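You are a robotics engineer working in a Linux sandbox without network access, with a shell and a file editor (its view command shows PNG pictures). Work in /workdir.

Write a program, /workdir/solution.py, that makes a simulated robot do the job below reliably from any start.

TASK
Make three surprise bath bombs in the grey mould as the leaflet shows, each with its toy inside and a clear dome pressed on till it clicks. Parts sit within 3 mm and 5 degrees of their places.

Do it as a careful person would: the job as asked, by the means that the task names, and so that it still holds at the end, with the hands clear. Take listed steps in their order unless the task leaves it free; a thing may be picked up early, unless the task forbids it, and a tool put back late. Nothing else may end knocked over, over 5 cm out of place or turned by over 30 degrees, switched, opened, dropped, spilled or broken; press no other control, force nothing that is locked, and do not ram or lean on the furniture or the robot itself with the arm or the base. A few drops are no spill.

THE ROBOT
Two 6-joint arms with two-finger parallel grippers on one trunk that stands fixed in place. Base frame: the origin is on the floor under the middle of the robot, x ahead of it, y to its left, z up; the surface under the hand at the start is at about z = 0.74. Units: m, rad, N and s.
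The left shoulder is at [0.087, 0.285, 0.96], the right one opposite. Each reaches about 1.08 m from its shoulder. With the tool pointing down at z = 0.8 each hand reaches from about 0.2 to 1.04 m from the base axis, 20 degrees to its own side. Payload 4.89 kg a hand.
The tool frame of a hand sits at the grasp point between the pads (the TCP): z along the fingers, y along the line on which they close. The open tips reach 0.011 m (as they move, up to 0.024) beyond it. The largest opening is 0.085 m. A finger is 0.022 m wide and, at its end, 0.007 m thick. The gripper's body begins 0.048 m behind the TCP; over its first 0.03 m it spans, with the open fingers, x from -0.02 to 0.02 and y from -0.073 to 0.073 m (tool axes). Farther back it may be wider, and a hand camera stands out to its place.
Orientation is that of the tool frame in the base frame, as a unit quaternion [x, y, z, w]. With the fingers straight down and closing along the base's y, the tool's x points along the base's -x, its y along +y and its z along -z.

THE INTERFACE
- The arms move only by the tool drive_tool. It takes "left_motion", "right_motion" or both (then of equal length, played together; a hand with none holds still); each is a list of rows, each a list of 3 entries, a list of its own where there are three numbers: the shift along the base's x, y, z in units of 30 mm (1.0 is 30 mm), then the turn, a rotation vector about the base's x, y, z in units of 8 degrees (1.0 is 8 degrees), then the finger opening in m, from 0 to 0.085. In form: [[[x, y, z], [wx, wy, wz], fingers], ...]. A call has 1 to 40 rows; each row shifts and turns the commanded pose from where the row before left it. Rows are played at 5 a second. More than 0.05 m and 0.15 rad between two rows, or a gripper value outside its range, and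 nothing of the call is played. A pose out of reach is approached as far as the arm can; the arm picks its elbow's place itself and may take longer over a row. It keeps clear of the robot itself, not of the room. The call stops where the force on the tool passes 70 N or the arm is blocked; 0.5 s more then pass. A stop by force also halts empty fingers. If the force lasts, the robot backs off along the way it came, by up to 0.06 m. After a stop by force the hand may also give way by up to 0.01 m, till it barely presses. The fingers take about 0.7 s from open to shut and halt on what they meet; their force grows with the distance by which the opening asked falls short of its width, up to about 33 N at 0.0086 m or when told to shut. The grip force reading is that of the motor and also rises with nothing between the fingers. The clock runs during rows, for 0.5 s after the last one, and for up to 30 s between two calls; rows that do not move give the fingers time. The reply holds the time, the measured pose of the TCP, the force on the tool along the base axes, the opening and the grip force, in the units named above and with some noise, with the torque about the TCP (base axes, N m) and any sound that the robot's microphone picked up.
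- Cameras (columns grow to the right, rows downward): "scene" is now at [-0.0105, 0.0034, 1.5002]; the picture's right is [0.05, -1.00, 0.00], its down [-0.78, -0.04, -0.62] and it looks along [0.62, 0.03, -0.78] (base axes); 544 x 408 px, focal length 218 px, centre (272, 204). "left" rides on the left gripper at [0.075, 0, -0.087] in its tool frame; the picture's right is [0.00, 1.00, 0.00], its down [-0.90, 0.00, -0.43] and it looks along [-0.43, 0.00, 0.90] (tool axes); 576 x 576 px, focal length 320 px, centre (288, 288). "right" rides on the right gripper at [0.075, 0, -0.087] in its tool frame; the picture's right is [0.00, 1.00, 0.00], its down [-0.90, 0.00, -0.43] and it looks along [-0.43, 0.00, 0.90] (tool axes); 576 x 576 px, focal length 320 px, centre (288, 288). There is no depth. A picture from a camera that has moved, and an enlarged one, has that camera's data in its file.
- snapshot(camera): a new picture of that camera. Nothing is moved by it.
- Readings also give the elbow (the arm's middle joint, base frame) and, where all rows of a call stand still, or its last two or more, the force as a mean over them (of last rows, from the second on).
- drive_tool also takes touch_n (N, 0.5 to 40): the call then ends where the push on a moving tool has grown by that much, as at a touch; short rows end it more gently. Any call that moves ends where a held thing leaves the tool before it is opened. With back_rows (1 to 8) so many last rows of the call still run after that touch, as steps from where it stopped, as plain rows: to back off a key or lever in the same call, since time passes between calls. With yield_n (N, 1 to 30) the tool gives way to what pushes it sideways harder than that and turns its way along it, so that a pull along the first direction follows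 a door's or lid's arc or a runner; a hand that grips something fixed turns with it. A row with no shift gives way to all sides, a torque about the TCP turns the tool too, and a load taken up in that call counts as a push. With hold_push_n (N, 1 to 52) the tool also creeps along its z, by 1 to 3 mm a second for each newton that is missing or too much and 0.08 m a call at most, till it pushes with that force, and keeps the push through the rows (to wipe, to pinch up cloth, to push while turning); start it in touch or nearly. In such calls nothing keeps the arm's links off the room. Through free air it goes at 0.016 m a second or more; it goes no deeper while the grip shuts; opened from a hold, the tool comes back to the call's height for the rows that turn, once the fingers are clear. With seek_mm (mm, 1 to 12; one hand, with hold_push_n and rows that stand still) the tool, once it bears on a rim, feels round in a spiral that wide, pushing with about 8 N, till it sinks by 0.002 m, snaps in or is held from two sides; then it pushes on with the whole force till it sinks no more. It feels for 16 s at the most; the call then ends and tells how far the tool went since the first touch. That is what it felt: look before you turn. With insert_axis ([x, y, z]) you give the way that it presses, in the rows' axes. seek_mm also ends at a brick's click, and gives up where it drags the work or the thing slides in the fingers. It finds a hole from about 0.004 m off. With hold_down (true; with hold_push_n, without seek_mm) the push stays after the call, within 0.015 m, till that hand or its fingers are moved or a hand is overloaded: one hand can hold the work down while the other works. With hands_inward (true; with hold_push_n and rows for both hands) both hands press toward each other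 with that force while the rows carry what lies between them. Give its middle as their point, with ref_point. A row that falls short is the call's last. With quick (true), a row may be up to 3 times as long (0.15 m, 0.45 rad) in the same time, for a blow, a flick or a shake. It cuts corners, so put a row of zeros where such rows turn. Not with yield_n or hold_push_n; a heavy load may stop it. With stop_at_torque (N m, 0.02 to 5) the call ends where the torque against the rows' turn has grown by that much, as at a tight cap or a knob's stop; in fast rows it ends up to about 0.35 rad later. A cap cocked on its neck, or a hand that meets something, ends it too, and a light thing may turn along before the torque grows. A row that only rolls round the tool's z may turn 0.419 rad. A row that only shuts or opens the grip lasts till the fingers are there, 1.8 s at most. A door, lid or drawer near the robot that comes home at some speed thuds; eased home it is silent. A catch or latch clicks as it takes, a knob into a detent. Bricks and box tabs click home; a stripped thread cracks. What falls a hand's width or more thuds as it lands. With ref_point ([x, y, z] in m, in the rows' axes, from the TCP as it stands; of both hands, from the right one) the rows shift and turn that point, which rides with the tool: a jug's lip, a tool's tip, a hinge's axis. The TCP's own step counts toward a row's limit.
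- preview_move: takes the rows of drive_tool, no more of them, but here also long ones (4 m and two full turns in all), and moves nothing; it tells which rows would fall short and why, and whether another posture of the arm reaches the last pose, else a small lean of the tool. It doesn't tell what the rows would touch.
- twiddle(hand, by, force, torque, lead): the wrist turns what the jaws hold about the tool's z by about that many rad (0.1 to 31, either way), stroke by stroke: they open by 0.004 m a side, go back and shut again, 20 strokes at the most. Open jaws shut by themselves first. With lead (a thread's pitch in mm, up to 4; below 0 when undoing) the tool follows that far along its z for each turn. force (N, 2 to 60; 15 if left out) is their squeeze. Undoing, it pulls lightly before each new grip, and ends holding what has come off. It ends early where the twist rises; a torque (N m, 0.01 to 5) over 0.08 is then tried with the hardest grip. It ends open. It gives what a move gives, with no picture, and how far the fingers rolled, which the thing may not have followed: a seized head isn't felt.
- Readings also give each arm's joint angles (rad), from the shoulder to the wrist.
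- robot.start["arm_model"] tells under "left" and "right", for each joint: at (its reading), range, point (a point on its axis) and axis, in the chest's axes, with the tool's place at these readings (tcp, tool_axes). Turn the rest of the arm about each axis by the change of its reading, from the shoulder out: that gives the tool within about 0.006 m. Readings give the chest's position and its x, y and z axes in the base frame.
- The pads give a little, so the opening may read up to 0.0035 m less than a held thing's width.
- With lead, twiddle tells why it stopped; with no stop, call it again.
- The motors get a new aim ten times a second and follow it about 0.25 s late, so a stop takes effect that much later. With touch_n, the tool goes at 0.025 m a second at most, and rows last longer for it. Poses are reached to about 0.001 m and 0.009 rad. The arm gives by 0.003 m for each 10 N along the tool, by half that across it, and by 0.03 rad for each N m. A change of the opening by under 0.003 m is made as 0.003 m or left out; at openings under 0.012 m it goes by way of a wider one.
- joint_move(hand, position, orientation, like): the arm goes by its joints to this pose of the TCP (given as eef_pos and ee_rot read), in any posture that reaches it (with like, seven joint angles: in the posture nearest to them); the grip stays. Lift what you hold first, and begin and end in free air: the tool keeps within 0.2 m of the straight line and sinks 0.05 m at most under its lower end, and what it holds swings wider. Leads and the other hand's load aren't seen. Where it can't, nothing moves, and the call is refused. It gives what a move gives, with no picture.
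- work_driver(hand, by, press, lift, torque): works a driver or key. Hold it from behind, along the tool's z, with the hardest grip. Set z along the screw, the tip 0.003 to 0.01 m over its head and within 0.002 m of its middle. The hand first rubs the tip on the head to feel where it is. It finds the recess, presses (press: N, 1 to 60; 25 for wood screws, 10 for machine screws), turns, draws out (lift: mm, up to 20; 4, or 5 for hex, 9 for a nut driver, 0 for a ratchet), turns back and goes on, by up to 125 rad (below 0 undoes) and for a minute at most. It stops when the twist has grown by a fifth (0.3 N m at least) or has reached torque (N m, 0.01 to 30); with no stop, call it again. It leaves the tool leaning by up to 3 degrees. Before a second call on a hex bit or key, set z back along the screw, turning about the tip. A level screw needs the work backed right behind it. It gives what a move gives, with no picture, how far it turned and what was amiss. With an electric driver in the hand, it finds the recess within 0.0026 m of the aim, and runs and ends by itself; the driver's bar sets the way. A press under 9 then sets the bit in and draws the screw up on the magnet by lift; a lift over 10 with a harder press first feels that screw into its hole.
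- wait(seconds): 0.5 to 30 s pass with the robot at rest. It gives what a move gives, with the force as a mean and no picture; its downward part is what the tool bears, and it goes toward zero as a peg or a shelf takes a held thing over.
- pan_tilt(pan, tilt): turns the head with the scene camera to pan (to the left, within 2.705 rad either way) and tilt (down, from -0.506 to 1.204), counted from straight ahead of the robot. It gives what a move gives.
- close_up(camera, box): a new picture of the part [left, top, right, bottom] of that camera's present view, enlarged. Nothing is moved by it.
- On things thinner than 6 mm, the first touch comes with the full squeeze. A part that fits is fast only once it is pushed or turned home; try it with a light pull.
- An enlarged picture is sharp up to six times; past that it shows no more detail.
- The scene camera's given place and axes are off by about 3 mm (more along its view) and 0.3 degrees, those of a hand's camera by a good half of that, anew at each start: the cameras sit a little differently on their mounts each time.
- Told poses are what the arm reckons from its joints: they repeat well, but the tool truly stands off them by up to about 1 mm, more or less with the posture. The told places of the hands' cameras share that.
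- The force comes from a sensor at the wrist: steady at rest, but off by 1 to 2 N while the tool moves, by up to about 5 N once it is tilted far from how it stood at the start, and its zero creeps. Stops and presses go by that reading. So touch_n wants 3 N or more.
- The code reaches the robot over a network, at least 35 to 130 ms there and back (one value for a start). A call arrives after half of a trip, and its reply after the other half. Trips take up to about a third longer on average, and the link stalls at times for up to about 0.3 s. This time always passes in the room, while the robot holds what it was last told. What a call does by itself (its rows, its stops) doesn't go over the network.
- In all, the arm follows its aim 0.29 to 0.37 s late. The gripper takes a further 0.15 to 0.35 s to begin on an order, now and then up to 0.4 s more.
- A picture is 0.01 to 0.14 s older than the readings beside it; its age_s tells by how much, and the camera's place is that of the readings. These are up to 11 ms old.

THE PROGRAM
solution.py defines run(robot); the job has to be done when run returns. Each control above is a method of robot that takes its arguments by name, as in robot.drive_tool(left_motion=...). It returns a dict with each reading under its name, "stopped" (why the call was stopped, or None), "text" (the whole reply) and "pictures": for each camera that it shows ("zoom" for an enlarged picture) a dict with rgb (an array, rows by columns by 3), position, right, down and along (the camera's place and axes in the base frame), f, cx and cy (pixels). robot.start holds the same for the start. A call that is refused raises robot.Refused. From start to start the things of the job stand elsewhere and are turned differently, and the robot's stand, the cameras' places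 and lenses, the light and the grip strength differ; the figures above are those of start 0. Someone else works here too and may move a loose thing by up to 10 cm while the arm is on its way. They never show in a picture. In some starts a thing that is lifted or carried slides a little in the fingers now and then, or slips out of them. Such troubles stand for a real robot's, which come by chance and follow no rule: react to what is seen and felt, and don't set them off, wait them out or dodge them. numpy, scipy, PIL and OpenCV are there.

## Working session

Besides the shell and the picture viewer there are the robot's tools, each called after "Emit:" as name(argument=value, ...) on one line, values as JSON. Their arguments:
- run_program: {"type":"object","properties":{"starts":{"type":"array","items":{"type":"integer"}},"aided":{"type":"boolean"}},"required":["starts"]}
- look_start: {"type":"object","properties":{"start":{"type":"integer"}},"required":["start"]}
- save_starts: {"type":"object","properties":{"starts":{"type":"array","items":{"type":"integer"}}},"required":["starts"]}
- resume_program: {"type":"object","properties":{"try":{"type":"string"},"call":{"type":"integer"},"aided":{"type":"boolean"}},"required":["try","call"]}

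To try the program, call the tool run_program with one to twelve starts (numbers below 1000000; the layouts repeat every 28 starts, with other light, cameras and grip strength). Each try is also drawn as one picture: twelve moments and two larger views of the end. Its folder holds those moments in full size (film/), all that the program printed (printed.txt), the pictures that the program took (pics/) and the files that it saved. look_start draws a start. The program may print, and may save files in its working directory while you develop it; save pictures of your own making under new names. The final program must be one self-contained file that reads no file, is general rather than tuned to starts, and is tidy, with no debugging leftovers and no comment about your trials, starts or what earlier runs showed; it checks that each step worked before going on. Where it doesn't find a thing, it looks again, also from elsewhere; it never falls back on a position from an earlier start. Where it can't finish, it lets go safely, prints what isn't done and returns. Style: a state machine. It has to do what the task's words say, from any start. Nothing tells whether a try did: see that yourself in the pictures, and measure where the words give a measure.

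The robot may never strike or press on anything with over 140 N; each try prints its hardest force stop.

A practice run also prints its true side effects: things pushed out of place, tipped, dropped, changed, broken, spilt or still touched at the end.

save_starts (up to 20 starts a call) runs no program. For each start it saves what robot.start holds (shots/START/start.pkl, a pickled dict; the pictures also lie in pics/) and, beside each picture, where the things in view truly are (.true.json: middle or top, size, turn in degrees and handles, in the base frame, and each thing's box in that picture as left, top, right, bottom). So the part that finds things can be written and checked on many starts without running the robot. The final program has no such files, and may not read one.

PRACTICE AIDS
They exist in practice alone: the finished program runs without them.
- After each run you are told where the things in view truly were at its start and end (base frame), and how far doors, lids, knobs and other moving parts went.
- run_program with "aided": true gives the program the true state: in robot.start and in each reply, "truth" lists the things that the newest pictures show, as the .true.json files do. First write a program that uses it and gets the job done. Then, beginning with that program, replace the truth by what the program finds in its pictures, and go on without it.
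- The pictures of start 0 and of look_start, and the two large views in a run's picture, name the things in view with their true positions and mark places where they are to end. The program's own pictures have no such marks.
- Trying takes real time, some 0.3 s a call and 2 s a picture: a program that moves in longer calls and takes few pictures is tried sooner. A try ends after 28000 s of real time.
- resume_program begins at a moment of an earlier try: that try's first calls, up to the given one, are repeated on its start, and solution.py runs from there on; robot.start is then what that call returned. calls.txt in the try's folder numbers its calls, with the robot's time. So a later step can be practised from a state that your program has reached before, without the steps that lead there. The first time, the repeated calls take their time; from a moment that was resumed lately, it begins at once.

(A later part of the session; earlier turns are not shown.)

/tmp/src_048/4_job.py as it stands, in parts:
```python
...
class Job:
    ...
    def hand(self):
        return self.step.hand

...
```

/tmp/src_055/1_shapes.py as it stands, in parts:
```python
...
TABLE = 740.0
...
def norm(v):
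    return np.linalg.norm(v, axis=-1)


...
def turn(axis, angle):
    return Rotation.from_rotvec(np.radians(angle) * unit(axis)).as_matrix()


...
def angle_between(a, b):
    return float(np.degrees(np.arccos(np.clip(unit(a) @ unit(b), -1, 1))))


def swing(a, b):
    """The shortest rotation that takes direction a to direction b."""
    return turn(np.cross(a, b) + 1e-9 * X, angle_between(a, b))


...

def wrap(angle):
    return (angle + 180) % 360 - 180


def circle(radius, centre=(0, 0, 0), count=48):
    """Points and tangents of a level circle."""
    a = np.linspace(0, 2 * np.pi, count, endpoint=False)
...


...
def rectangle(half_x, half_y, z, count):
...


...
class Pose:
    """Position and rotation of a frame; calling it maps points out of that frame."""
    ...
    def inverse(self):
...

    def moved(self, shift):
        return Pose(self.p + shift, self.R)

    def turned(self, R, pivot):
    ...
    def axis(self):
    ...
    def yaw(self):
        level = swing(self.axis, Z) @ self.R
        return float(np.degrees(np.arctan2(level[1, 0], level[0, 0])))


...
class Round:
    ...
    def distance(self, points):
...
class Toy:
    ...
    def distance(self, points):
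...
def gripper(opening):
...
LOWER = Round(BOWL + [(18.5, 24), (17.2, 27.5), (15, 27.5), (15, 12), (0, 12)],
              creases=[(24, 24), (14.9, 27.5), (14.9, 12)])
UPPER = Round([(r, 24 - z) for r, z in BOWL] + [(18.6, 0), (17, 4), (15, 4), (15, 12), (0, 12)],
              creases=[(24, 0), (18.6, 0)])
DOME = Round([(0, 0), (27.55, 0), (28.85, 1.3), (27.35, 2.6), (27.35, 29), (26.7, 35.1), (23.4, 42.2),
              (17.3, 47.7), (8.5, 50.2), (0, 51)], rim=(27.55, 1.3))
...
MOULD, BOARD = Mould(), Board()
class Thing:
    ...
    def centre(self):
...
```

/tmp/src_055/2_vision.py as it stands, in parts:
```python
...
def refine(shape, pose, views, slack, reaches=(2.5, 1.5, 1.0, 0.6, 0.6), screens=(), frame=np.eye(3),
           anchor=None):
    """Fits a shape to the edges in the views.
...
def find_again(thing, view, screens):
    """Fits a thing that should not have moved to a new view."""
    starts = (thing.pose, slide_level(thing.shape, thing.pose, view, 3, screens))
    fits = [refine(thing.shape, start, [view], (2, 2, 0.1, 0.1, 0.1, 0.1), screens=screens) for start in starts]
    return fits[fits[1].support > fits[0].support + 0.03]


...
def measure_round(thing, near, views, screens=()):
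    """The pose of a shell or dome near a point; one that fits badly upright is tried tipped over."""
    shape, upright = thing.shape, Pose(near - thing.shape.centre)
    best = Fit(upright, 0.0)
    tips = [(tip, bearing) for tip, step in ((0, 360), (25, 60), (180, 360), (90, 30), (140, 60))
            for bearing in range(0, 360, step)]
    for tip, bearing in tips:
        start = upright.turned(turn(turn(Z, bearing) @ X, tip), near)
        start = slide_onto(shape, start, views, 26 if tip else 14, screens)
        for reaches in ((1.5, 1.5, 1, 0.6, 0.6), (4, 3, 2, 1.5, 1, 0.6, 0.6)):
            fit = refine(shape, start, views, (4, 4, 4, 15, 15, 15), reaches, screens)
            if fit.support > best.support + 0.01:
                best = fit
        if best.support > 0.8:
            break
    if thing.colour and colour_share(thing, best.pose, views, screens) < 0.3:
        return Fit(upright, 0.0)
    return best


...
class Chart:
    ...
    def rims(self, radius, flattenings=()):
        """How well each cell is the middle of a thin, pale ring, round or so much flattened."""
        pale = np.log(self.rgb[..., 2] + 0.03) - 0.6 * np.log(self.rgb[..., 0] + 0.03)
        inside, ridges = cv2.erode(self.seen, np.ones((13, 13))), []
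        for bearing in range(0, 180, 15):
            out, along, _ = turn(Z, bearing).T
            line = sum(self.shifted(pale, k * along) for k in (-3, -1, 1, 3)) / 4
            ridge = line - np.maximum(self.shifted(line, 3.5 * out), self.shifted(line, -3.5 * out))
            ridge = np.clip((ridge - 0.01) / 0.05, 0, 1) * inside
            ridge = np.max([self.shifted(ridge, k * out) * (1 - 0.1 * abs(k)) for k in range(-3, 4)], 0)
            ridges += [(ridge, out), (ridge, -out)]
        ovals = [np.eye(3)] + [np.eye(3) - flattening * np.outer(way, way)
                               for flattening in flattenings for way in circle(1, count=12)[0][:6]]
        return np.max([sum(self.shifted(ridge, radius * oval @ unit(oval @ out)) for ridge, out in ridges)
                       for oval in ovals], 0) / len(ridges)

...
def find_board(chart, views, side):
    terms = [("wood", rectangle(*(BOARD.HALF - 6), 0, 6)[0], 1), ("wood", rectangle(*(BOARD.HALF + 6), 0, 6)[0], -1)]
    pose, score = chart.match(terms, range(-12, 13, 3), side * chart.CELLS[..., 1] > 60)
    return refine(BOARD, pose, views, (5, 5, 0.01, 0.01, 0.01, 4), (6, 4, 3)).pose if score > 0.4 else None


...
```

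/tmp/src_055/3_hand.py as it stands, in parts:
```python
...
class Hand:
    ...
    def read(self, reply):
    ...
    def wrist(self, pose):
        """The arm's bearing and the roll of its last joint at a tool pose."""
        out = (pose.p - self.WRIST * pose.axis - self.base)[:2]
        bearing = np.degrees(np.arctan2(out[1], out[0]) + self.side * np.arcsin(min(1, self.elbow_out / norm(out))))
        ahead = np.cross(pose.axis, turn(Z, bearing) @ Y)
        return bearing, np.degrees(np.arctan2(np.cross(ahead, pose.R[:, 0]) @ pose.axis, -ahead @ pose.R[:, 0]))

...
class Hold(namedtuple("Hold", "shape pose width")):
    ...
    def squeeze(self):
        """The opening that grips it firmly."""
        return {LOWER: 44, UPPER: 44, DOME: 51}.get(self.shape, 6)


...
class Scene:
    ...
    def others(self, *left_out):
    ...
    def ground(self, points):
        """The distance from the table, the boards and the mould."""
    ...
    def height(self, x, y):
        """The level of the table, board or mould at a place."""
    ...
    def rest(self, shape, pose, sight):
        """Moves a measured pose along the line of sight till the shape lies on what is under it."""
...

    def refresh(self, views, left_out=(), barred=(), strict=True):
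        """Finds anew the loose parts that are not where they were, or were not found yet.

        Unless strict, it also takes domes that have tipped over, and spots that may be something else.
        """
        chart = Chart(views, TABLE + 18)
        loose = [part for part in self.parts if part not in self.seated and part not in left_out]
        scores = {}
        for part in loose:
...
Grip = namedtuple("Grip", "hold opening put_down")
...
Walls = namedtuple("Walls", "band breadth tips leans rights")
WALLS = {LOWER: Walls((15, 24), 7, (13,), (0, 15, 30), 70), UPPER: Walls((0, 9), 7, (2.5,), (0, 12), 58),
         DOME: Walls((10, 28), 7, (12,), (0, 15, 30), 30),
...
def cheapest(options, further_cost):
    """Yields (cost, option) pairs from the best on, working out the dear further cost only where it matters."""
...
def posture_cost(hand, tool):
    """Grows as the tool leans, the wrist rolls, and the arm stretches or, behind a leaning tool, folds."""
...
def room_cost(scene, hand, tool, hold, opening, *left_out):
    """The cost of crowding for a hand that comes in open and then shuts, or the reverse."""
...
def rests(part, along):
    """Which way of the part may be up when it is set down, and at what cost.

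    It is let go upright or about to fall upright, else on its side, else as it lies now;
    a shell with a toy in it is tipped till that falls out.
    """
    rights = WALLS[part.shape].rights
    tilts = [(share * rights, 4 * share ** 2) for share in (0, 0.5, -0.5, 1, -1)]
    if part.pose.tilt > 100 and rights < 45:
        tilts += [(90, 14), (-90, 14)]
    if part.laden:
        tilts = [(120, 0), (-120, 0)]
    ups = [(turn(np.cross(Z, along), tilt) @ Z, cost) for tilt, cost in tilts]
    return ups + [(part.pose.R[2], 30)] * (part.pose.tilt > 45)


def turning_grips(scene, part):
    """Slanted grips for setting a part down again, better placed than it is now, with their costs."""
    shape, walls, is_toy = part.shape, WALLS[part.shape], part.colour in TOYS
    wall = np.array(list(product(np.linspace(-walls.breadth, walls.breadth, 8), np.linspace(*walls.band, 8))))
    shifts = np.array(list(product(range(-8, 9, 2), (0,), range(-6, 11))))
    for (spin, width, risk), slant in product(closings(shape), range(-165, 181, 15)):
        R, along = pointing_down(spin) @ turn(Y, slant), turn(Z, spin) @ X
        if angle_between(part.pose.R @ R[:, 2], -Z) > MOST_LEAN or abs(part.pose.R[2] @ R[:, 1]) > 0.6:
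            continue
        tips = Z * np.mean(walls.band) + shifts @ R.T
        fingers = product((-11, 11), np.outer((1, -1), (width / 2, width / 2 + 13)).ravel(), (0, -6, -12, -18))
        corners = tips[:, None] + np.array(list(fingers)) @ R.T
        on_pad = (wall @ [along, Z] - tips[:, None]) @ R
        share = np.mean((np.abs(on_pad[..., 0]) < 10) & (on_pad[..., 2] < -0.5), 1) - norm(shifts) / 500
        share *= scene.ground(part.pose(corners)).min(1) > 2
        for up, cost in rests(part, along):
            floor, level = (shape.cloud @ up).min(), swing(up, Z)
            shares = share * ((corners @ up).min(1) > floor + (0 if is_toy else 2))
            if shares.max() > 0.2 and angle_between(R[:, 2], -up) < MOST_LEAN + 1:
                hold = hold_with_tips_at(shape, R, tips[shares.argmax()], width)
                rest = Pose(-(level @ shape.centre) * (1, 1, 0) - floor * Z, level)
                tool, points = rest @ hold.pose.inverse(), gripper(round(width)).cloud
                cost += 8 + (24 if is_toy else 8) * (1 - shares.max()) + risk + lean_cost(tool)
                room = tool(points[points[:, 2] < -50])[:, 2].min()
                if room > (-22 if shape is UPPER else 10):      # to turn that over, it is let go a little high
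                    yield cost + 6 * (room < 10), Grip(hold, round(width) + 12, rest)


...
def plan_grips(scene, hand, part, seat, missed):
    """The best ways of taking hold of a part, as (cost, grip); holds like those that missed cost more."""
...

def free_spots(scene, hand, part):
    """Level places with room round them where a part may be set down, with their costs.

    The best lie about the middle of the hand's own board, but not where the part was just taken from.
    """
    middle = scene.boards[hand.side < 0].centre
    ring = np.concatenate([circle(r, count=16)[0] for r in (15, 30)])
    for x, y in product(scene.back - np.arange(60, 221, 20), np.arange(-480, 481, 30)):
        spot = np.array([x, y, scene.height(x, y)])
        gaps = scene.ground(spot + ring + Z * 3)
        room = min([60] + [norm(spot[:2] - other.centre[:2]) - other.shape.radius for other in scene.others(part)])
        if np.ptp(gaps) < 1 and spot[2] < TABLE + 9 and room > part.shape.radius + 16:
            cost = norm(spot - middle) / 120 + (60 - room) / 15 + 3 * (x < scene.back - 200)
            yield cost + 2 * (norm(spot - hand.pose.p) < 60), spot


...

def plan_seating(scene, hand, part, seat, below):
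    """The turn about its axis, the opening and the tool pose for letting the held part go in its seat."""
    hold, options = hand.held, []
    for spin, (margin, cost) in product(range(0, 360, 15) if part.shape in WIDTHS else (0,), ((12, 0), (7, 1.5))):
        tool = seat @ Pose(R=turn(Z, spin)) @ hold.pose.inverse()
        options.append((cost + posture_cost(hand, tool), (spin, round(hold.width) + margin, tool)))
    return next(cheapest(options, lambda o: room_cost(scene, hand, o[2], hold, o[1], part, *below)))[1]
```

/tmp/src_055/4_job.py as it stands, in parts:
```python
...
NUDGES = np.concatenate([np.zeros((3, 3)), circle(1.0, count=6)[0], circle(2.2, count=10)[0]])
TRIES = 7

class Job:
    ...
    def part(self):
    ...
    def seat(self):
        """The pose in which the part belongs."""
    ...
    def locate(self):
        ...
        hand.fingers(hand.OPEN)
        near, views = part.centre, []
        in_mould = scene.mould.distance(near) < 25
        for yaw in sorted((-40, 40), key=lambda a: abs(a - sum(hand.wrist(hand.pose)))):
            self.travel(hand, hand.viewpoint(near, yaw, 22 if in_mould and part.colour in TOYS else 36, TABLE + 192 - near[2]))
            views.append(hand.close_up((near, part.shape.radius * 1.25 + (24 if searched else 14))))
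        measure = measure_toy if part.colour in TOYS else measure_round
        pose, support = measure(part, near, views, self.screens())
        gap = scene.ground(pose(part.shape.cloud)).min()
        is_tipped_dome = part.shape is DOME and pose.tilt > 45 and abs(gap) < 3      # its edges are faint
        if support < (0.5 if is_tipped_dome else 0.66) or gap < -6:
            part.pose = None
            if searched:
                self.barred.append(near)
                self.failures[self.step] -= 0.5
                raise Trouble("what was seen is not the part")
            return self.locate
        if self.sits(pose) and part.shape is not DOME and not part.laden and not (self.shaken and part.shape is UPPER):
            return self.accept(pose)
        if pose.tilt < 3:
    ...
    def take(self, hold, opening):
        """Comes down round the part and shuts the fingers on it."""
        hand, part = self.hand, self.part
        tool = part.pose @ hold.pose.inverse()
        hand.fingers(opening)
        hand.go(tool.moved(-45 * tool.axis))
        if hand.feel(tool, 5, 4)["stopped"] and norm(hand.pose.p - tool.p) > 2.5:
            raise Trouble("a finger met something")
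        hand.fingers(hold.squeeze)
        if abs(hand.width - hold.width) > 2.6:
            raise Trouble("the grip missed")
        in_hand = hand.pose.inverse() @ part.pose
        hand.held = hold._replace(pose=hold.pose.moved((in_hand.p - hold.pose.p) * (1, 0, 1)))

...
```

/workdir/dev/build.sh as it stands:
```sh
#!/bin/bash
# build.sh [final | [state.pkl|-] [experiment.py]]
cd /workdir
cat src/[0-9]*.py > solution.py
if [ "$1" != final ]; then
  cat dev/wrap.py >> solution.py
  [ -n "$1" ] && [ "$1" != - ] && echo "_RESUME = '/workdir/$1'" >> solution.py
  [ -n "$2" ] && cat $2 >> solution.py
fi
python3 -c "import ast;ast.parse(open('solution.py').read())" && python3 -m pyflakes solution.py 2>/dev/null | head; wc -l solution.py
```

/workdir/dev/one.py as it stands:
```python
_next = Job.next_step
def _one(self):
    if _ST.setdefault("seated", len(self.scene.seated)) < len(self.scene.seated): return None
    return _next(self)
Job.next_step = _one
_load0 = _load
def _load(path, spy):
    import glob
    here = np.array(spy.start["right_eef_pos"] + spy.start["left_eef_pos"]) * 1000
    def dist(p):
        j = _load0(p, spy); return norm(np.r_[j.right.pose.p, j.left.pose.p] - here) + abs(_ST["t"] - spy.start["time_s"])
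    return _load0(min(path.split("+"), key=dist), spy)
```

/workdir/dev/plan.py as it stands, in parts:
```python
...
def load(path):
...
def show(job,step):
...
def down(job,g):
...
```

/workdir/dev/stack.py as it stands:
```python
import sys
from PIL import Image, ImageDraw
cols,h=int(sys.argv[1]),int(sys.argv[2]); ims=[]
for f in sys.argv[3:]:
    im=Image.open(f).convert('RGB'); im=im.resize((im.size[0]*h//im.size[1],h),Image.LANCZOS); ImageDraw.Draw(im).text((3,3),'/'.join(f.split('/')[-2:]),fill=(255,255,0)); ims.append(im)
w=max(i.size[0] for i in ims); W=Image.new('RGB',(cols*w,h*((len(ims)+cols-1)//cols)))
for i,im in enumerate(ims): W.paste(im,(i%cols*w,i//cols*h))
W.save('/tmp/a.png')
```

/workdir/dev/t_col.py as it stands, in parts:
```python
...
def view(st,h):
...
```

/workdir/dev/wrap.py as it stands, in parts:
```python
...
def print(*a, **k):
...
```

```bash
cd /workdir; python3 - <<'E'
import sys; sys.path.insert(0,'dev'); from sub import sub
s=open('src/3_hand.py').read()
a=s.index("def free_spots("); b=s.index("def plan_seating(")
s=s[:a]+'''def level_places(scene, rest):
    """Poses for a part that lies as in rest, all over the flat of the boards and the table."""
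    ring = np.concatenate([circle(r, count=16)[0] for r in (15, 30)])
    for x, y in product(scene.back - np.arange(60, 221, 20), np.arange(-480, 481, 30)):
        spot = np.array([x, y, scene.height(x, y)])
        if np.ptp(scene.ground(spot + ring + Z * 3)) < 1 and spot[2] < TABLE + 9:
            yield spot, [Pose(spot, turn(Z, yaw)) @ rest for yaw in range(0, 360, 30)]


def leaning_places(board, rest):
    """Poses for an upper shell on its side with its crown on the board's edge, so that it cannot roll over."""
    for point, along in zip(*rectangle(*BOARD.HALF + 10.5, 0, 9)):
        if np.any(np.abs(point[:2]) < BOARD.HALF - 20):
            spot, inward = board.pose(point), board.pose.R @ np.cross(Z, along)
            yield spot, [Pose(spot, turn(Z, bearing(inward) - bearing(rest.axis))) @ rest]


def plan_put_down(scene, hand, part, hold, opening, rest):
    """The best tool poses for setting a held part down as in the pose rest, its top toward the robot if it lies.

    Good places have room round them and are near the middle of the hand's own board, but not where the part was.
    """
    board, points = scene.boards[hand.side < 0], gripper(round(hold.width)).cloud
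    rolls = part.shape is UPPER and abs(rest.tilt - 90) < 30
    options, tips = [], points[points[:, 2] > 0]
    for spot, poses in leaning_places(board, rest) if rolls else level_places(scene, rest):
        room = min([60] + [norm(spot[:2] - other.centre[:2]) - other.shape.radius for other in scene.others(part)])
        if min(room, scene.mould.distance(spot) + 10) < part.shape.radius + 16:
            continue
        cost = norm(spot - board.centre) / 120 + (60 - room) / 15 + 3 * (abs(scene.back - 125 - spot[0]) > 75)
        cost += 2 * (norm(spot - hand.pose.p) < 60)
        for pose in poses:
            tool = pose @ hold.pose.inverse()
            tool = tool.moved(Z * max(0, spot[2] + 1.5 - tool(tips)[:, 2].min()))
            options.append((cost + 6 * pose.axis[0] * (rest.tilt > 80) + posture_cost(hand, tool), tool))
    return islice(cheapest(options, lambda tool: room_cost(scene, hand, tool, hold, opening, part)), 60)


'''+s[b:]
open('src/3_hand.py','w').write(s)
sub('3_hand.py',
("""                room = tool(points[points[:, 2] < -50])[:, 2].min()
                if room > (-22 if shape is UPPER else 10):      # to turn that over, it is let go a little high
                    yield cost + 6 * (room < 10), Grip(hold, round(width) + 12, rest)
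""","""                if tool(points[points[:, 2] < -50])[:, 2].min() > 10:
                    yield cost, Grip(hold, round(width) + 12, rest)
"""),
("(0, 12), 58)","(0, 12), 45)"),
("rights < 45:","rights < 60:"),
("return {LOWER: 44, UPPER: 44, DOME: 51}.get(self.shape, 6)","return 6 if isinstance(self.shape, Toy) else round(self.width) - 4"),
("""    def refresh(self""",'''    def bears(self, part, pose):
        """Whether a part at this pose would rest on something, neither afloat nor sunk in."""
        points = pose(part.shape.cloud)
        gap = self.ground(points).min()
        return gap > -6 and min([gap] + [other.distance(points).min() for other in self.others(part)]) < 6

    def refresh(self'''),
("""        bearing = np.degrees(np.arctan2(out[1], out[0]) + self.side * np.arcsin(min(1, self.elbow_out / norm(out))))
        ahead = np.cross(pose.axis, turn(Z, bearing) @ Y)
        return bearing, np.degrees(""","""        swivel = bearing(out) + self.side * np.degrees(np.arcsin(min(1, self.elbow_out / norm(out))))
        ahead = np.cross(pose.axis, turn(Z, swivel) @ Y)
        return swivel, np.degrees("""))
sub('1_shapes.py',
("""def wrap(angle):""",'''def bearing(direction):
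    return float(np.degrees(np.arctan2(direction[1], direction[0])))


def wrap(angle):'''),
("""        level = swing(self.axis, Z) @ self.R
        return float(np.degrees(np.arctan2(level[1, 0], level[0, 0])))
""","""        return bearing(swing(self.axis, Z) @ self.R[:, 0])
"""))
sub('2_vision.py',
("""    tips = [(tip, bearing) for tip, step in ((0, 360), (25, 60), (180, 360), (90, 30), (140, 60))
            for bearing in range(0, 360, step)]
    for tip, bearing in tips:
        start = upright.turned(turn(turn(Z, bearing) @ X, tip), near)
""","""    tips = [(tip, yaw) for tip, step in ((0, 360), (25, 60), (180, 360), (90, 30), (140, 60))
            for yaw in range(0, 360, step)]
    for tip, yaw in tips:
        start = upright.turned(turn(turn(Z, yaw) @ X, tip), near)
"""),
("""        for bearing in range(0, 180, 15):
            out, along, _ = turn(Z, bearing).T
""","""        for yaw in range(0, 180, 15):
            out, along, _ = turn(Z, yaw).T
"""))
sub('4_job.py',
("""        gap = scene.ground(pose(part.shape.cloud)).min()
        is_tipped_dome = part.shape is DOME and pose.tilt > 45 and abs(gap) < 3      # its edges are faint
        if support < (0.5 if is_tipped_dome else 0.66) or gap < -6:
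""","""        is_faint = part.shape is DOME and pose.tilt > 45
        if support < (0.5 if is_faint else 0.66) or not scene.bears(part, pose):
"""),
("""        if abs(hand.width - hold.width) > 2.6:
""","""        if hand.width < hold.squeeze + 1.3 or abs(hand.width - hold.width) > (6 if self.grip.put_down else 2.6):
"""),
("TRIES = 7","TRIES = 10"))
E
cd dev; cat > t_flip.py <<'E'
from plan import *
job=load('runs/056_start178/state_318.pkl'); s=job.steps[7]; job.step=s
print(job.scene.back,job.scene.boards[0].centre,[ (p.name,p.centre.round()) for p in job.scene.others() if p not in job.scene.seated])
for x,y,z in ((618,240,771.4),(710,49,764)):
    s.part.pose=Pose((x,y,z),turn(X,180)); print(x,y)
    G=show(job,s); down(job,G[0][1])
g=G[0][1]
s.part.pose=Pose((618,240,771.4),turn(X,180)); g=next(plan_grips(job.scene,s.hand,s.part,job.seat(),[]))[1]
s.hand.pose=s.part.pose@g.hold.pose.inverse()
for c,t in islice(plan_put_down(job.scene,s.hand,s.part,g.hold,g.opening,g.put_down),0,12,4):
    s.part.pose=t@g.hold.pose; print('lying',s.part.centre,s.part.pose.axis, job.scene.boards[0].distance(s.part.pose(UPPER.cloud)).min())
    G=show(job,s); down(job,G[0][1])
E
python3 t_flip.py
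```

```text
738.0 [620.1  233.42 747.5 ] [('yellow upper shell', array([618., 240., 760.])), ('purple upper shell', array([670., 320., 760.])), ('dome for the pink cup', array([ 668., -457.,  774.])), ('dome for the blue cup', array([ 661., -267.,  773.])), ('dome for the green cup', array([ 661., -356.,  773.]))]
618 240
  cost 28.6 [627. 240. 776.] axis [-0.71 -0.   -0.71] roll 2 spare 141 w 48 60 room 0.0 down tilt 90
  cost 28.7 [626. 238. 776.] axis [-0.68  0.18 -0.71] roll -6 spare 135 w 48 60 room 0.0 down tilt 90
  cost 28.7 [626. 242. 776.] axis [-0.68 -0.18 -0.71] roll 11 spare 158 w 48 60 room 0.0 down tilt 90
  2.0 s
     down 5.5 [597. 392. 773.] [ 0.   -0.71 -0.71] roll -128 room 0.0
     down 5.6 [665.  75. 773.] [-0.    0.71 -0.71] roll 130 room 0.0
     down 5.6 [575. 392. 773.] [ 0.   -0.71 -0.71] roll -129 room 0.0
     0.1 s back 738.0
710 49
  cost 28.7 [702.  51. 768.] axis [ 0.68 -0.18 -0.71] roll 4 spare 322 w 48 60 room 0.0 down tilt 90
  cost 28.8 [701.  49. 768.] axis [ 0.71  0.   -0.71] roll 18 spare 303 w 48 60 room 0.0 down tilt 90
  cost 29.4 [704.  55. 768.] axis [ 0.5  -0.5  -0.71] roll -25 spare 328 w 48 60 room 0.5 down tilt 90
  2.3 s
     down 4.8 [621.  75. 773.] [-0.    0.71 -0.71] roll -48 room 0.0
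     down 4.8 [599.  75. 773.] [-0.    0.71 -0.71] roll -47 room 0.0
     down 4.8 [643.  75. 773.] [-0.    0.71 -0.71] roll -49 room 0.0
     0.0 s back 738.0
lying [597.52 375.85 764.  ] [ 0. -1.  0.] 1.1184481111186273
  cost 14.0 [598. 375. 775.] axis [-0.    0.5  -0.87] roll -86 spare 372 w 48 60 room 0.0 down tilt 23
  cost 14.1 [598. 373. 772.] axis [-0.    0.71 -0.71] roll -77 spare 354 w 48 60 room 0.0 down tilt 23
  cost 14.1 [598. 375. 775.] axis [-0.    0.5  -0.87] roll 94 spare 372 w 48 60 room 0.0 down tilt 23
  1.2 s
     down 2.6 [609. 235. 773.] [ 0.53  0.3  -0.79] roll 39 room 0.0
     down 2.7 [648. 210. 774.] [ 0.61 -0.   -0.79] roll 8 room 0.0
     down 2.7 [629. 235. 774.] [ 0.53  0.3  -0.79] roll 39 room 0.0
     0.4 s back 738.0
lying [553.32 375.7  763.99] [ 0. -1.  0.] 1.1184481111186146
  cost 14.0 [553. 374. 775.] axis [-0.    0.5  -0.87] roll -85 spare 415 w 48 60 room 0.0 down tilt 23
  cost 14.1 [553. 372. 772.] axis [-0.    0.71 -0.71] roll -76 spare 395 w 48 60 room 0.0 down tilt 23
  cost 14.1 [553. 374. 775.] axis [-0.    0.5  -0.87] roll 95 spare 415 w 48 60 room 0.0 down tilt 23
  1.2 s
     down 2.6 [609. 235. 773.] [ 0.53  0.3  -0.79] roll 39 room 0.0
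     down 2.7 [648. 210. 774.] [ 0.61 -0.   -0.79] roll 8 room 0.0
     down 2.7 [629. 235. 774.] [ 0.53  0.3  -0.79] roll 39 room 0.0
     0.4 s back 738.0
lying [509.88 147.56 763.98] [1. 0. 0.] 1.1162270111730412
  cost 13.4 [511. 148. 775.] axis [-0.5  -0.   -0.87] roll 12 spare 283 w 48 60 room 0.0 down tilt 23
  cost 13.5 [513. 148. 772.] axis [-0.71 -0.   -0.71] roll 9 spare 222 w 48 60 room 0.0 down tilt 23
  cost 13.6 [511. 150. 775.] axis [-0.5  -0.23 -0.84] roll -0 spare 307 w 48 60 room 0.0 down tilt 23
  1.2 s
     down 2.6 [609. 235. 773.] [ 0.53  0.3  -0.79] roll 39 room 0.0
     down 2.7 [648. 210. 774.] [ 0.61 -0.   -0.79] roll 8 room 0.0
     down 2.7 [629. 235. 774.] [ 0.53  0.3  -0.79] roll 39 room 0.0
     0.4 s back 738.0
```

```bash
cd /workdir; dev/build.sh runs/056_start178/state_318.pkl+/workdir/runs/050_start114/state_440.pkl dev/one.py
```

```text
1875 solution.py
```

Emit:
resume_program(try="056_start178", call=318, aided=true)

```text
start 178: the program ran to its end; ended at 890 s after 106 calls; force stops 0; side effects: none; picture: runs/057_start178/film.png
truly, at the start (base frame, m): three cup mould middle [0.625, -0.081, 0.749], turned 90.0 degrees; lower shell middle [0.575, 0.15, 0.761], turned -90.0 degrees; tiny toy duck middle [0.599, -0.377, 0.758], turned 139.0 degrees; upper shell middle [0.663, 0.172, 0.759], turned 176.0 degrees; lower shell middle [0.521, 0.334, 0.761], turned -48.0 degrees; tiny toy fish middle [0.562, -0.334, 0.758], turned 73.0 degrees; upper shell middle [0.664, 0.091, 0.757], turned -126.0 degrees; lower shell middle [0.563, 0.219, 0.761], turned 163.0 degrees; tiny toy frog middle [0.552, -0.398, 0.758], turned -166.0 degrees; upper shell middle [0.665, 0.32, 0.759], turned -90.0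 degrees; mould dome middle [0.66, -0.267, 0.773], turned -90.0 degrees; mould dome middle [0.66, -0.355, 0.773], turned -90.0 degrees; mould dome middle [0.668, -0.456, 0.773], turned -58.0 degrees; shell board middle [0.62, 0.235, 0.744], turned -90.0 degrees; kitchen scale tare button middle [0.767, 0.34, 0.759], slid to -0.0 (shut 0.0, open 0.002); kitchen scale middle [0.853, 0.395, 0.749], turned -90.0 degrees
truly, at the end (base frame, m): three cup mould middle [0.625, -0.081, 0.749], turned 90.0 degrees; lower shell middle [0.619, -0.161, 0.761], turned -75.0 degrees; upper shell middle [0.619, -0.162, 0.783], turned 160.0 degrees; lower shell middle [0.619, -0.082, 0.761], turned -77.0 degrees; upper shell middle [0.62, -0.082, 0.783], turned 39.0 degrees; lower shell middle [0.619, -0.001, 0.761], turned 148.0 degrees; tiny toy frog middle [0.62, -0.001, 0.77], turned 59.0 degrees; mould dome middle [0.66, -0.267, 0.773], turned -90.0 degrees; mould dome middle [0.66, -0.355, 0.773], turned -90.0 degrees; mould dome middle [0.668, -0.456, 0.773], turned -58.0 degrees; leaflet middle [0.832, -0.06, 0.873], turned -90.0 degrees; toy and dome board middle [0.62, -0.355, 0.744], turned -90.0 degrees; shell board middle [0.62, 0.235, 0.744], turned -90.0 degrees; strip and cover board middle [0.67, -0.322, 0.558], turned -90.0 degrees; measuring jug middle [0.815, -0.475, 0.812], turned -90.0 degrees
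truly, parts that move: kitchen scale tare button slides from 0 (shut) to 2 (open) mm: -0 at the start, -0 to -0 on the way, -0 at the end
724 yellow upper shell: it has been moved
754 yellow upper shell: it has been moved
838 yellow upper shell: it slipped out
890 VERDICT duck 1.0mm +0+0 | BAD [('D', None)] | fish 0.0mm +0+0 | BAD [('D', None)] | frog 1.0mm -1+0 | BAD [('U', None), ('D', None)]
```

Emit:
resume_program(try="050_start114", call=440, aided=true)

```text
start 114: the program ran to its end; ended at 1020 s after 45 calls; force stops 0; side effects: none; picture: runs/058_start114/film.png
truly, at the start (base frame, m): three cup mould middle [0.543, -0.018, 0.749], turned -84.0 degrees; lower shell middle [0.476, 0.187, 0.761], turned -90.0 degrees; tiny toy duck middle [0.625, -0.321, 0.752], turned 3.0 degrees; upper shell middle [0.578, 0.29, 0.759], turned 122.0 degrees; lower shell middle [0.534, 0.373, 0.761], turned 38.0 degrees; upper shell middle [0.561, 0.184, 0.759], turned -172.0 degrees; lower shell middle [0.495, 0.294, 0.761], turned -76.0 degrees; upper shell middle [0.426, 0.128, 0.752], turned -42.0 degrees; mould dome middle [0.526, -0.207, 0.773], turned 95.0 degrees; mould dome middle [0.554, -0.406, 0.773], turned -86.0 degrees; leaflet middle [0.732, -0.01, 0.873], turned -90.0 degrees; measuring jug middle [0.715, -0.425, 0.812], turned -90.0 degrees; kitchen scale tare button middle [0.667, 0.39, 0.759], slid to -0.0 (shut 0.0, open 0.002); shell board middle [0.498, 0.286, 0.744], turned -90.0 degrees; lamp head middle [0.954, -0.43, 1.025], turned to 0.2 degrees (shut 0.0, open 45.0); toy and dome board middle [0.508, -0.321, 0.744], turned -86.0 degrees
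truly, at the end (base frame, m): three cup mould middle [0.543, -0.018, 0.749], turned -84.0 degrees; lower shell middle [0.541, 0.063, 0.761], turned -96.0 degrees; upper shell middle [0.541, 0.063, 0.783], turned -157.0 degrees; lower shell middle [0.549, -0.018, 0.761], turned 0.0 degrees; tiny toy fish middle [0.549, -0.017, 0.77], turned -115.0 degrees; upper shell middle [0.561, 0.184, 0.759], turned -172.0 degrees; lower shell middle [0.557, -0.096, 0.761], turned -115.0 degrees; tiny toy frog middle [0.557, -0.096, 0.77], turned -114.0 degrees; upper shell middle [0.426, 0.128, 0.752], turned -42.0 degrees; mould dome middle [0.526, -0.207, 0.773], turned 95.0 degrees; mould dome middle [0.466, -0.305, 0.773], turned 165.0 degrees; mould dome middle [0.554, -0.406, 0.773], turned -86.0 degrees; leaflet middle [0.732, -0.01, 0.873], turned -90.0 degrees; shell board middle [0.498, 0.286, 0.744], turned -90.0 degrees; toy and dome board middle [0.508, -0.321, 0.744], turned -86.0 degrees; measuring jug middle [0.715, -0.425, 0.812], turned -90.0 degrees
truly, parts that move: kitchen scale tare button slides from 0 (shut) to 2 (open) mm: -0 at the start, -0 to -0 on the way, -0 at the end; lamp head turns from 0 (shut) to 45 (open) degrees: 0.2 at the start, 0.2 to 0.2 on the way, 0.2 at the end
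967 white upper shell: it slipped out
1020 VERDICT duck 1.3mm +0+0 | BAD [('D', None)] | fish 0.4mm -1+0 | BAD [('U', None), ('D', None)] | frog 1.0mm +0+0 | BAD [('U', None), ('D', None)]
```

```bash
cd /workdir; for d in runs/057* runs/058*; do echo $d; cut -c1-140 $d/log.txt | grep -v "APPROACH\|Mould" | head -30; done
```

```text
runs/057_start178
 656 #318 LOCATE yellow upper shell w 60.5
 666 #323    fit f001 Round [618.5 240.1 771.4] t179.6 y104.9 s0.83 err [-0.5  0.   0.4] true t180 y-12.0
 675 #327    fit f002 Round [618.8 240.  771.4] t179.6 y104.2 s0.89 err [-0.1 -0.1  0.4] true t180 y-12.0
 675 #327 GRASP yellow upper shell w 85.1
 675 #327    tool [627.5 240.  775.6] lean 45 roll 2 open 60 width 48 room 0.0 turning
 687 #332 PUT_DOWN yellow upper shell w 46.7
 696 #335    drive [597.2 391.5 778.2] F [0.1, -0.7, 1.1] w 46.7  
 699 #336    drive [597.4 391.8 772.9] F [0.0, -0.3, 2.0] w 46.7 stopped in row 11 (left hand): the force on the tool changed by as much as 
 703 #338 LOCATE yellow upper shell w 60.0
 713 #343    fit f003 Round [594.6 381.  767. ] t153.3 y1.8 s0.82 err [-0.3 -0.4  0.3] true t153 y-108.0
 724 #347    fit f004 Round [595.3 379.4 766.9] t153.3 y1.8 s0.35 err [ 0.4 -2.   0.2] true t153 y-108.0
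 724 #347 PRINT yellow upper shell: it has been moved
 724 #347 RECOVER yellow upper shell w 85.1
 727 #348 LOCATE yellow upper shell w 85.1
 727 #348 SEARCH yellow upper shell w 85.1
 741 #354    fit f005 Round [594.5 381.2 767. ] t153.4 y2.1 s0.80 err [-0.5 -0.2  0.2] true t153 y-108.0
 754 #358    fit f006 Round [595.  379.6 766.9] t153.4 y2.2 s0.30 err [ 0.1 -1.8  0.1] true t153 y-108.0
 754 #358 PRINT yellow upper shell: it has been moved
 754 #358 RECOVER yellow upper shell w 85.1
 757 #359 LOCATE yellow upper shell w 85.1
 757 #359 SEARCH yellow upper shell w 85.1
 771 #365    fit f007 Round [594.6 381.2 766.9] t153.4 y-1.0 s0.80 err [-0.3 -0.1  0.2] true t153 y-108.0
 784 #369    fit f008 Round [594.7 379.1 766.9] t153.5 y-0.9 s0.39 err [-0.2 -2.2  0.1] true t153 y-108.0
 784 #369 GRASP yellow upper shell w 85.1
 784 #369    tool [592.2 368.2 770.8] lean 49 roll 90 open 60 width 48 room 0.0 turning
 796 #374 PUT_DOWN yellow upper shell w 47.6
 805 #377    drive [629.5 250.8 779. ] F [-0.8, -1.4, 1.3] w 47.6  
 808 #378    drive [629.5 251.1 775.7] F [-0.7, -1.4, 1.0] w 47.6 stopped in row 9 (left hand): the force on the tool changed by as much as 
 811 #380 LOCATE yellow upper shell w 60.0
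 821 #385    fit f009 Round [630.4 251.2 747.4] t0.6 y-2.0 s0.96 err [-0.5  0.3  0.4] true t0 y38.0
runs/058_start114
 932 #440 LOCATE white upper shell w 59.6
 942 #445    fit f001 Round [493.5 299.3 771.4] t179.5 y152.1 s0.82 err [ 0.6 -0.8  0.4] true t180 y18.0
 950 #449    fit f002 Round [493.2 299.5 771.4] t179.5 y150.9 s0.91 err [ 0.3 -0.6  0.4] true t180 y18.0
 950 #449 GRASP white upper shell w 85.2
 950 #449    tool [501.8 299.8 775.6] lean 45 roll 0 open 60 width 48 room 0.0 turning
 961 #454 PUT_DOWN white upper shell w 46.4
 967 #456    drive [520.9 442.5 845.9] F [2.3, -2.0, 1.3] w 43.6 stopped in row 27 (left hand): the held thing left the tool; the commanded 
 967 #456 PRINT white upper shell: it slipped out
 967 #456 RECOVER white upper shell w 43.6
 967 #456 LOCATE white upper shell w 43.6
 967 #456 SEARCH white upper shell w 43.6
 983 #463    fit f003 Round [591.1 446.5 740.5] t0.8 y-0.2 s1.00 err [ 1.  -0.5  0.5] true t0 y-88.0
 986 #467    fit f004 Round [590.4 445.9 740. ] t0.0 y-0.2 s1.00 err [ 0.4 -1.1  0. ] true t0 y-88.0
 986 #467 GRASP white upper shell w 85.2
 986 #467    tool [590.4 445.9 763.7] lean 0 roll 27 open 62 width 48 room 0.0 
 997 #472 AIM white upper shell w 46.8
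1004 #475    fit f007 Round [568.9  48.3 812.6] t0.3 y-68.8 s0.98 err [ 0.9 -0.7 -0.4] true t0 y-157.0
1004 #475    fit f008 Round [568.6  48.4 812.9] t0.7 y-69.0 s0.95 err [ 0.7 -0.6 -0.1] true t0 y-157.0
1004 #475    fit f009 Toy [540.7  60.5 759.4] t0.0 y-114.0 s0.80 err [ 0.7 -0.5 -0.1] true t0 y-114.0
1004 #475    fit f010 Round [541.4  62.5 747.4] t0.0 y-113.7 s0.97 err [ 0.4 -0.5  0.2] true t0 y-96.0
1004 #475 SET_IN white upper shell w 46.8
1004 #475    goal [541.4  61.9 795.1] aside [-0.1  0.6] lean 0.6 held [-0.1 -0.2 23.6] planned [ 0.   0.  23.7]
1008 #477    drive [541.9  62.2 802.3] F [0.4, -0.5, 0.5] w 46.8  
1012 #478    drive [541.   62.3 795.1] F [-0.1, -0.3, 2.8] w 46.8  
1016 #480 CHECK white upper shell w 60.0
1020 #484    fit f013 Round [541.5  62.5 771.4] t0.4 y-113.9 s0.98 err [ 0.5 -0.5  0.4] true t0 y-157.0
1020 #484    off [ 0.3  1.  -0.1] 0.0 0.4 cam [ 2.8  0.2 -3.6] [('lower', 761, 0), ('upper', 783, 0)]
1020 #485 PRINT VERDICT duck 1.3mm +0+0 | BAD [('D', None)] | fish 0.4mm -1+0 | BAD [('U', None), ('D', None)] | frog 1.0mm +0+0 | BAD [('U'
```

```bash
cd /workdir; python3 dev/stack.py 2 380 runs/057_start178/f003* runs/057_start178/f004* runs/057_start178/f006* runs/057_start178/f008*
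```

```text
(no output)
```

View /tmp/a.png

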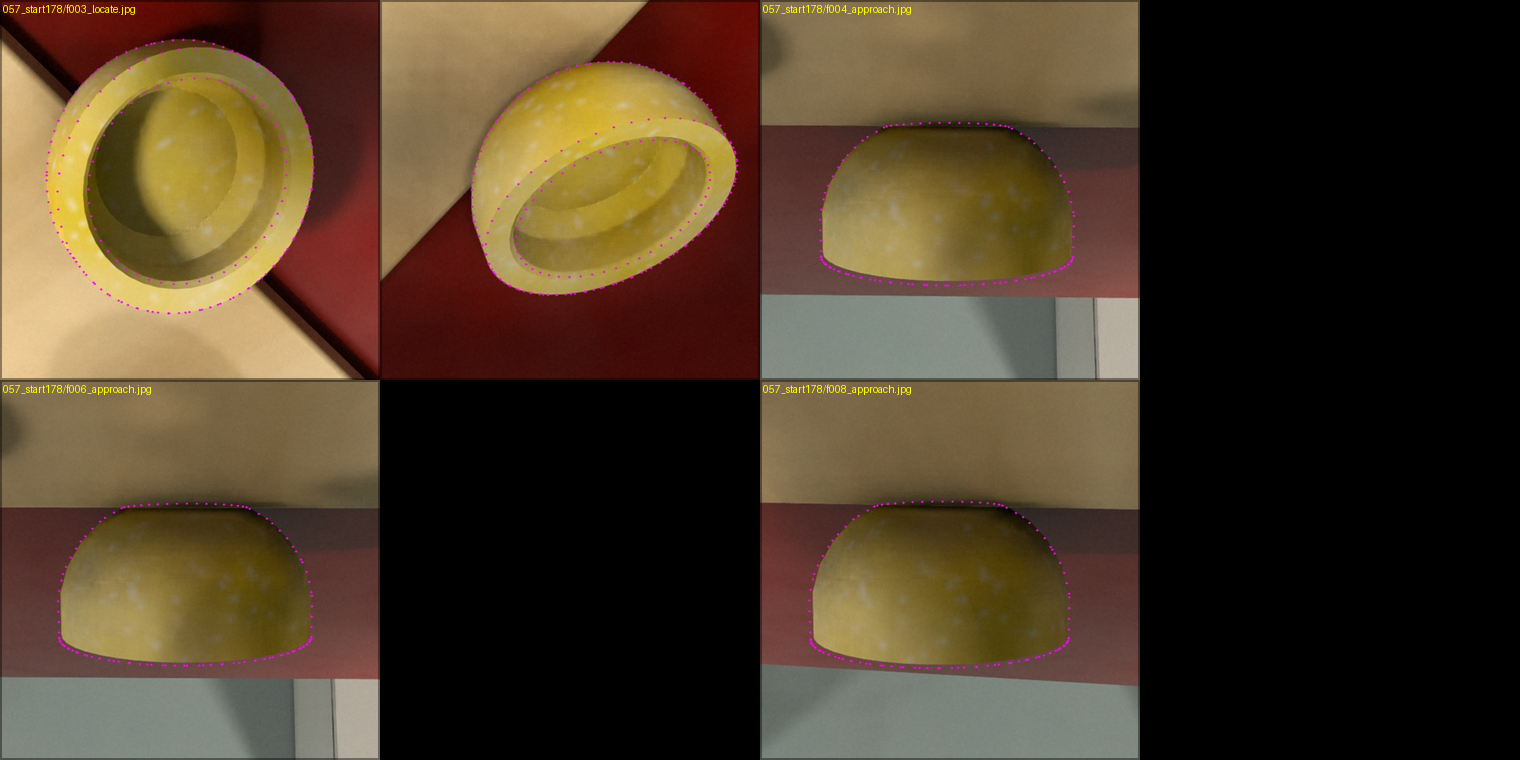

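```bash
cd /workdir; python3 - <<'E'
import sys; sys.path.insert(0,'dev'); from sub import sub
sub('3_hand.py',("BOARD.HALF + 10.5","BOARD.HALF + 6"))
sub('2_vision.py',("""    fits = [refine(thing.shape, start, [view], (2, 2, 0.1, 0.1, 0.1, 0.1), screens=screens) for start in starts]
""","""    rise = 0.1 if angle_between(view.eye - thing.centre, Z) < 58 else 1.5      # a flat view tells the height
    fits = [refine(thing.shape, start, [view], (2, 2, rise, 0.1, 0.1, 0.1), screens=screens) for start in starts]
"""))
E
dev/build.sh runs/056_start178/state_318.pkl+/workdir/runs/050_start114/state_440.pkl+/workdir/runs/050_start114/state_460.pkl dev/one.py
```

```text
1876 solution.py
```

Emit:
resume_program(try="056_start178", call=318, aided=true)

```text
start 178: the program ran to its end; ended at 1120 s after 204 calls; force stops 0; side effects: none; picture: runs/059_start178/film.png
truly, at the start (base frame, m): three cup mould middle [0.625, -0.081, 0.749], turned 90.0 degrees; lower shell middle [0.575, 0.15, 0.761], turned -90.0 degrees; tiny toy duck middle [0.599, -0.377, 0.758], turned 139.0 degrees; upper shell middle [0.663, 0.172, 0.759], turned 176.0 degrees; lower shell middle [0.521, 0.334, 0.761], turned -48.0 degrees; tiny toy fish middle [0.562, -0.334, 0.758], turned 73.0 degrees; upper shell middle [0.664, 0.091, 0.757], turned -126.0 degrees; lower shell middle [0.563, 0.219, 0.761], turned 163.0 degrees; tiny toy frog middle [0.552, -0.398, 0.758], turned -166.0 degrees; upper shell middle [0.665, 0.32, 0.759], turned -90.0 degrees; mould dome middle [0.66, -0.267, 0.773], turned -90.0 degrees; mould dome middle [0.66, -0.355, 0.773], turned -90.0 degrees; mould dome middle [0.668, -0.456, 0.773], turned -58.0 degrees; shell board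 middle [0.62, 0.235, 0.744], turned -90.0 degrees; kitchen scale tare button middle [0.767, 0.34, 0.759], slid to -0.0 (shut 0.0, open 0.002); kitchen scale middle [0.853, 0.395, 0.749], turned -90.0 degrees
truly, at the end (base frame, m): three cup mould middle [0.625, -0.081, 0.749], turned 90.0 degrees; lower shell middle [0.619, -0.161, 0.761], turned -75.0 degrees; upper shell middle [0.619, -0.162, 0.783], turned 160.0 degrees; lower shell middle [0.619, -0.082, 0.761], turned -77.0 degrees; tiny toy fish middle [0.619, -0.08, 0.77], turned 60.0 degrees; lower shell middle [0.619, -0.001, 0.761], turned 148.0 degrees; upper shell middle [0.619, -0.002, 0.783], turned -51.0 degrees; mould dome middle [0.66, -0.267, 0.773], turned -90.0 degrees; mould dome middle [0.66, -0.355, 0.773], turned -90.0 degrees; mould dome middle [0.668, -0.456, 0.773], turned -58.0 degrees; leaflet middle [0.832, -0.06, 0.873], turned -90.0 degrees; shell board middle [0.62, 0.235, 0.744], turned -90.0 degrees; toy and dome board middle [0.62, -0.355, 0.744], turned -90.0 degrees; strip and cover board middle [0.67, -0.322, 0.558], turned -90.0 degrees
truly, parts that move: kitchen scale tare button slides from 0 (shut) to 2 (open) mm: -0 at the start, -0 to -0 on the way, -0 at the end
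814 yellow upper shell: it slipped out
858 yellow upper shell: not found
901 yellow upper shell: not found
981 purple upper shell: it slipped out
1120 VERDICT BAD [('T', None), ('D', None)] | fish 1.0mm +0+0 | BAD [('U', None), ('D', None)] | frog 0.0mm -1+0 | BAD [('D', None)]
```

Emit:
resume_program(try="050_start114", call=460, aided=true)

```text
start 114: the program ran to its end; ended at 1110 s after 65 calls; force stops 0; side effects: none; picture: runs/060_start114/film.png
truly, at the start (base frame, m): three cup mould middle [0.543, -0.018, 0.749], turned -84.0 degrees; lower shell middle [0.476, 0.187, 0.761], turned -90.0 degrees; tiny toy duck middle [0.625, -0.321, 0.752], turned 3.0 degrees; upper shell middle [0.578, 0.29, 0.759], turned 122.0 degrees; lower shell middle [0.534, 0.373, 0.761], turned 38.0 degrees; upper shell middle [0.561, 0.184, 0.759], turned -172.0 degrees; lower shell middle [0.495, 0.294, 0.761], turned -76.0 degrees; upper shell middle [0.426, 0.128, 0.752], turned -42.0 degrees; mould dome middle [0.526, -0.207, 0.773], turned 95.0 degrees; mould dome middle [0.554, -0.406, 0.773], turned -86.0 degrees; leaflet middle [0.732, -0.01, 0.873], turned -90.0 degrees; measuring jug middle [0.715, -0.425, 0.812], turned -90.0 degrees; kitchen scale tare button middle [0.667, 0.39, 0.759], slid to -0.0 (shut 0.0, open 0.002); shell board middle [0.498, 0.286, 0.744], turned -90.0 degrees; lamp head middle [0.954, -0.43, 1.025], turned to 0.2 degrees (shut 0.0, open 45.0); toy and dome board middle [0.508, -0.321, 0.744], turned -86.0 degrees
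truly, at the end (base frame, m): three cup mould middle [0.543, -0.018, 0.749], turned -84.0 degrees; lower shell middle [0.541, 0.063, 0.761], turned -95.0 degrees; upper shell middle [0.541, 0.063, 0.783], turned 17.0 degrees; lower shell middle [0.549, -0.018, 0.761], turned 0.0 degrees; tiny toy fish middle [0.549, -0.017, 0.77], turned -115.0 degrees; upper shell middle [0.561, 0.184, 0.759], turned -172.0 degrees; lower shell middle [0.557, -0.096, 0.761], turned -115.0 degrees; tiny toy frog middle [0.557, -0.096, 0.77], turned -114.0 degrees; upper shell middle [0.426, 0.128, 0.752], turned -42.0 degrees; mould dome middle [0.526, -0.207, 0.773], turned 95.0 degrees; mould dome middle [0.466, -0.305, 0.773], turned 165.0 degrees; mould dome middle [0.554, -0.406, 0.773], turned -86.0 degrees; leaflet middle [0.732, -0.01, 0.873], turned -90.0 degrees; shell board middle [0.498, 0.286, 0.744], turned -90.0 degrees; toy and dome board middle [0.508, -0.321, 0.744], turned -86.0 degrees; measuring jug middle [0.715, -0.425, 0.812], turned -90.0 degrees
truly, parts that move: kitchen scale tare button slides from 0 (shut) to 2 (open) mm: -0 at the start, -0 to -0 on the way, -0 at the end; lamp head turns from 0 (shut) to 45 (open) degrees: 0.2 at the start, 0.2 to 0.2 on the way, 0.2 at the end
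1054 white upper shell: it slipped out
1110 VERDICT duck 1.3mm +1+0 | BAD [('D', None)] | fish 0.4mm -1+0 | BAD [('U', None), ('D', None)] | frog 1.0mm +0+0 | BAD [('U', None), ('D', None)]
```

```bash
cd /workdir; for d in runs/059* runs/060*; do echo $d; cut -c1-120 $d/log.txt | grep -v "APPROACH\|Mould\|GRASP\|LOCATE" | head -18; done
```

```text
runs/059_start178
 666 #323    fit f001 Round [618.4 240.1 771.4] t179.6 y100.9 s0.83 err [-0.5  0.   0.4] true t180 y-12.0
 674 #327    fit f002 Round [618.9 239.9 771.4] t179.6 y99.9 s0.90 err [-0.  -0.1  0.4] true t180 y-12.0
 674 #327    tool [627.5 240.1 775.6] lean 45 roll 3 open 60 width 48 room 0.0 turning
 685 #332 PUT_DOWN yellow upper shell w 46.5
 694 #335    drive [597.9 387.4 777.5] F [0.3, -0.2, 1.1] w 46.5  
 696 #336    drive [598.  387.8 775.2] F [0.3, -0.2, 1.1] w 46.5 stopped in row 7 (left hand): the force on the tool cha
 710 #343    fit f003 Round [600.3 382.5 758.3] t11.8 y0.2 s0.72 err [-2.1  2.8 15.1] true t160 y-111.0
 710 #343 SEARCH yellow upper shell w 84.9
 727 #349    fit f004 Round [599.5 384.  766.8] t160.4 y0.8 s0.80 err [-0.5 -0.   0.5] true t160 y-111.0
 734 #353    fit f005 Round [599.4 383.8 766.8] t160.4 y0.8 s0.82 err [-0.7 -0.2  0.5] true t160 y-111.0
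 734 #353    tool [601.9 374.7 771.7] lean 41 roll -66 open 60 width 48 room 0.0 turning
 746 #358 PUT_DOWN yellow upper shell w 47.6
 756 #361    drive [620.1  81.3 779.5] F [-0.3, 0.8, -2.2] w 47.6  
 759 #362    drive [621.2  81.  774.8] F [-0.4, 1.2, -1.3] w 47.6 stopped in row 11 (left hand): the force on the tool c
 772 #369    fit f006 Round [625.2  87.2 757.7] t11.0 y3.9 s0.72 err [-2.1 -2.3 14.5] true t161 y43.0
 772 #369 SEARCH yellow upper shell w 84.9
 790 #375    fit f007 Round [624.1  85.6 766.6] t161.2 y-2.3 s0.82 err [-0.8  0.4  0.2] true t161 y43.0
 797 #379    fit f008 Round [623.8  86.3 766.6] t161.2 y-2.2 s0.93 err [-1.1  1.1  0.3] true t161 y43.0
runs/060_start114
 981 #465    fit f001 Round [493.7 269.9 771.2] t179.4 y135.3 s0.80 err [ 0.8 -1.1  0.2] true t180 y0.0
 990 #469    fit f002 Round [493.2 270.2 771.2] t179.4 y134.0 s0.93 err [ 0.3 -0.8  0.2] true t180 y0.0
 990 #469    tool [501.8 270.2 775.4] lean 44 roll 1 open 60 width 48 room 0.0 turning
1001 #474 PUT_DOWN white upper shell w 47.6
1010 #477    drive [520.9 438.4 778.1] F [2.8, -2.2, -0.1] w 47.6  
1013 #478    drive [521.2 439.2 774.9] F [1.7, -1.5, 0.4] w 47.6 stopped in row 8 (left hand): the force on the tool cha
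1027 #485    fit f003 Round [520.6 431.6 766.4] t155.3 y8.5 s0.75 err [ 1.9 -0.4 -0.5] true t156 y-86.0
1040 #489    fit f004 Round [521.1 431.5 766.4] t155.3 y8.5 s0.74 err [ 2.3 -0.5 -0.5] true t156 y-86.0
1040 #489    tool [523.2 422.8 772.2] lean 36 roll -77 open 60 width 48 room 0.0 turning
1052 #494 PUT_DOWN white upper shell w 47.2
1054 #496    drive [529.4 424.7 847.9] F [-0.8, -1.2, -0.6] w 44.0 stopped in row 6 (left hand): the held thing left the
1054 #496 PRINT white upper shell: it slipped out
1054 #496 RECOVER white upper shell w 44.0
1054 #496 SEARCH white upper shell w 44.0
1070 #503    fit f005 Round [526.9 551.1 740.5] t0.9 y0.5 s1.00 err [0.7 0.1 0.5] true t0 y69.0
1074 #507    fit f006 Round [525.9 550.7 740. ] t0.0 y0.5 s1.00 err [-0.1 -0.3 -0. ] true t0 y69.0
1074 #507    tool [525.9 550.7 763.7] lean 0 roll -1 open 62 width 48 room 0.0 
1086 #512 AIM white upper shell w 47.6
```

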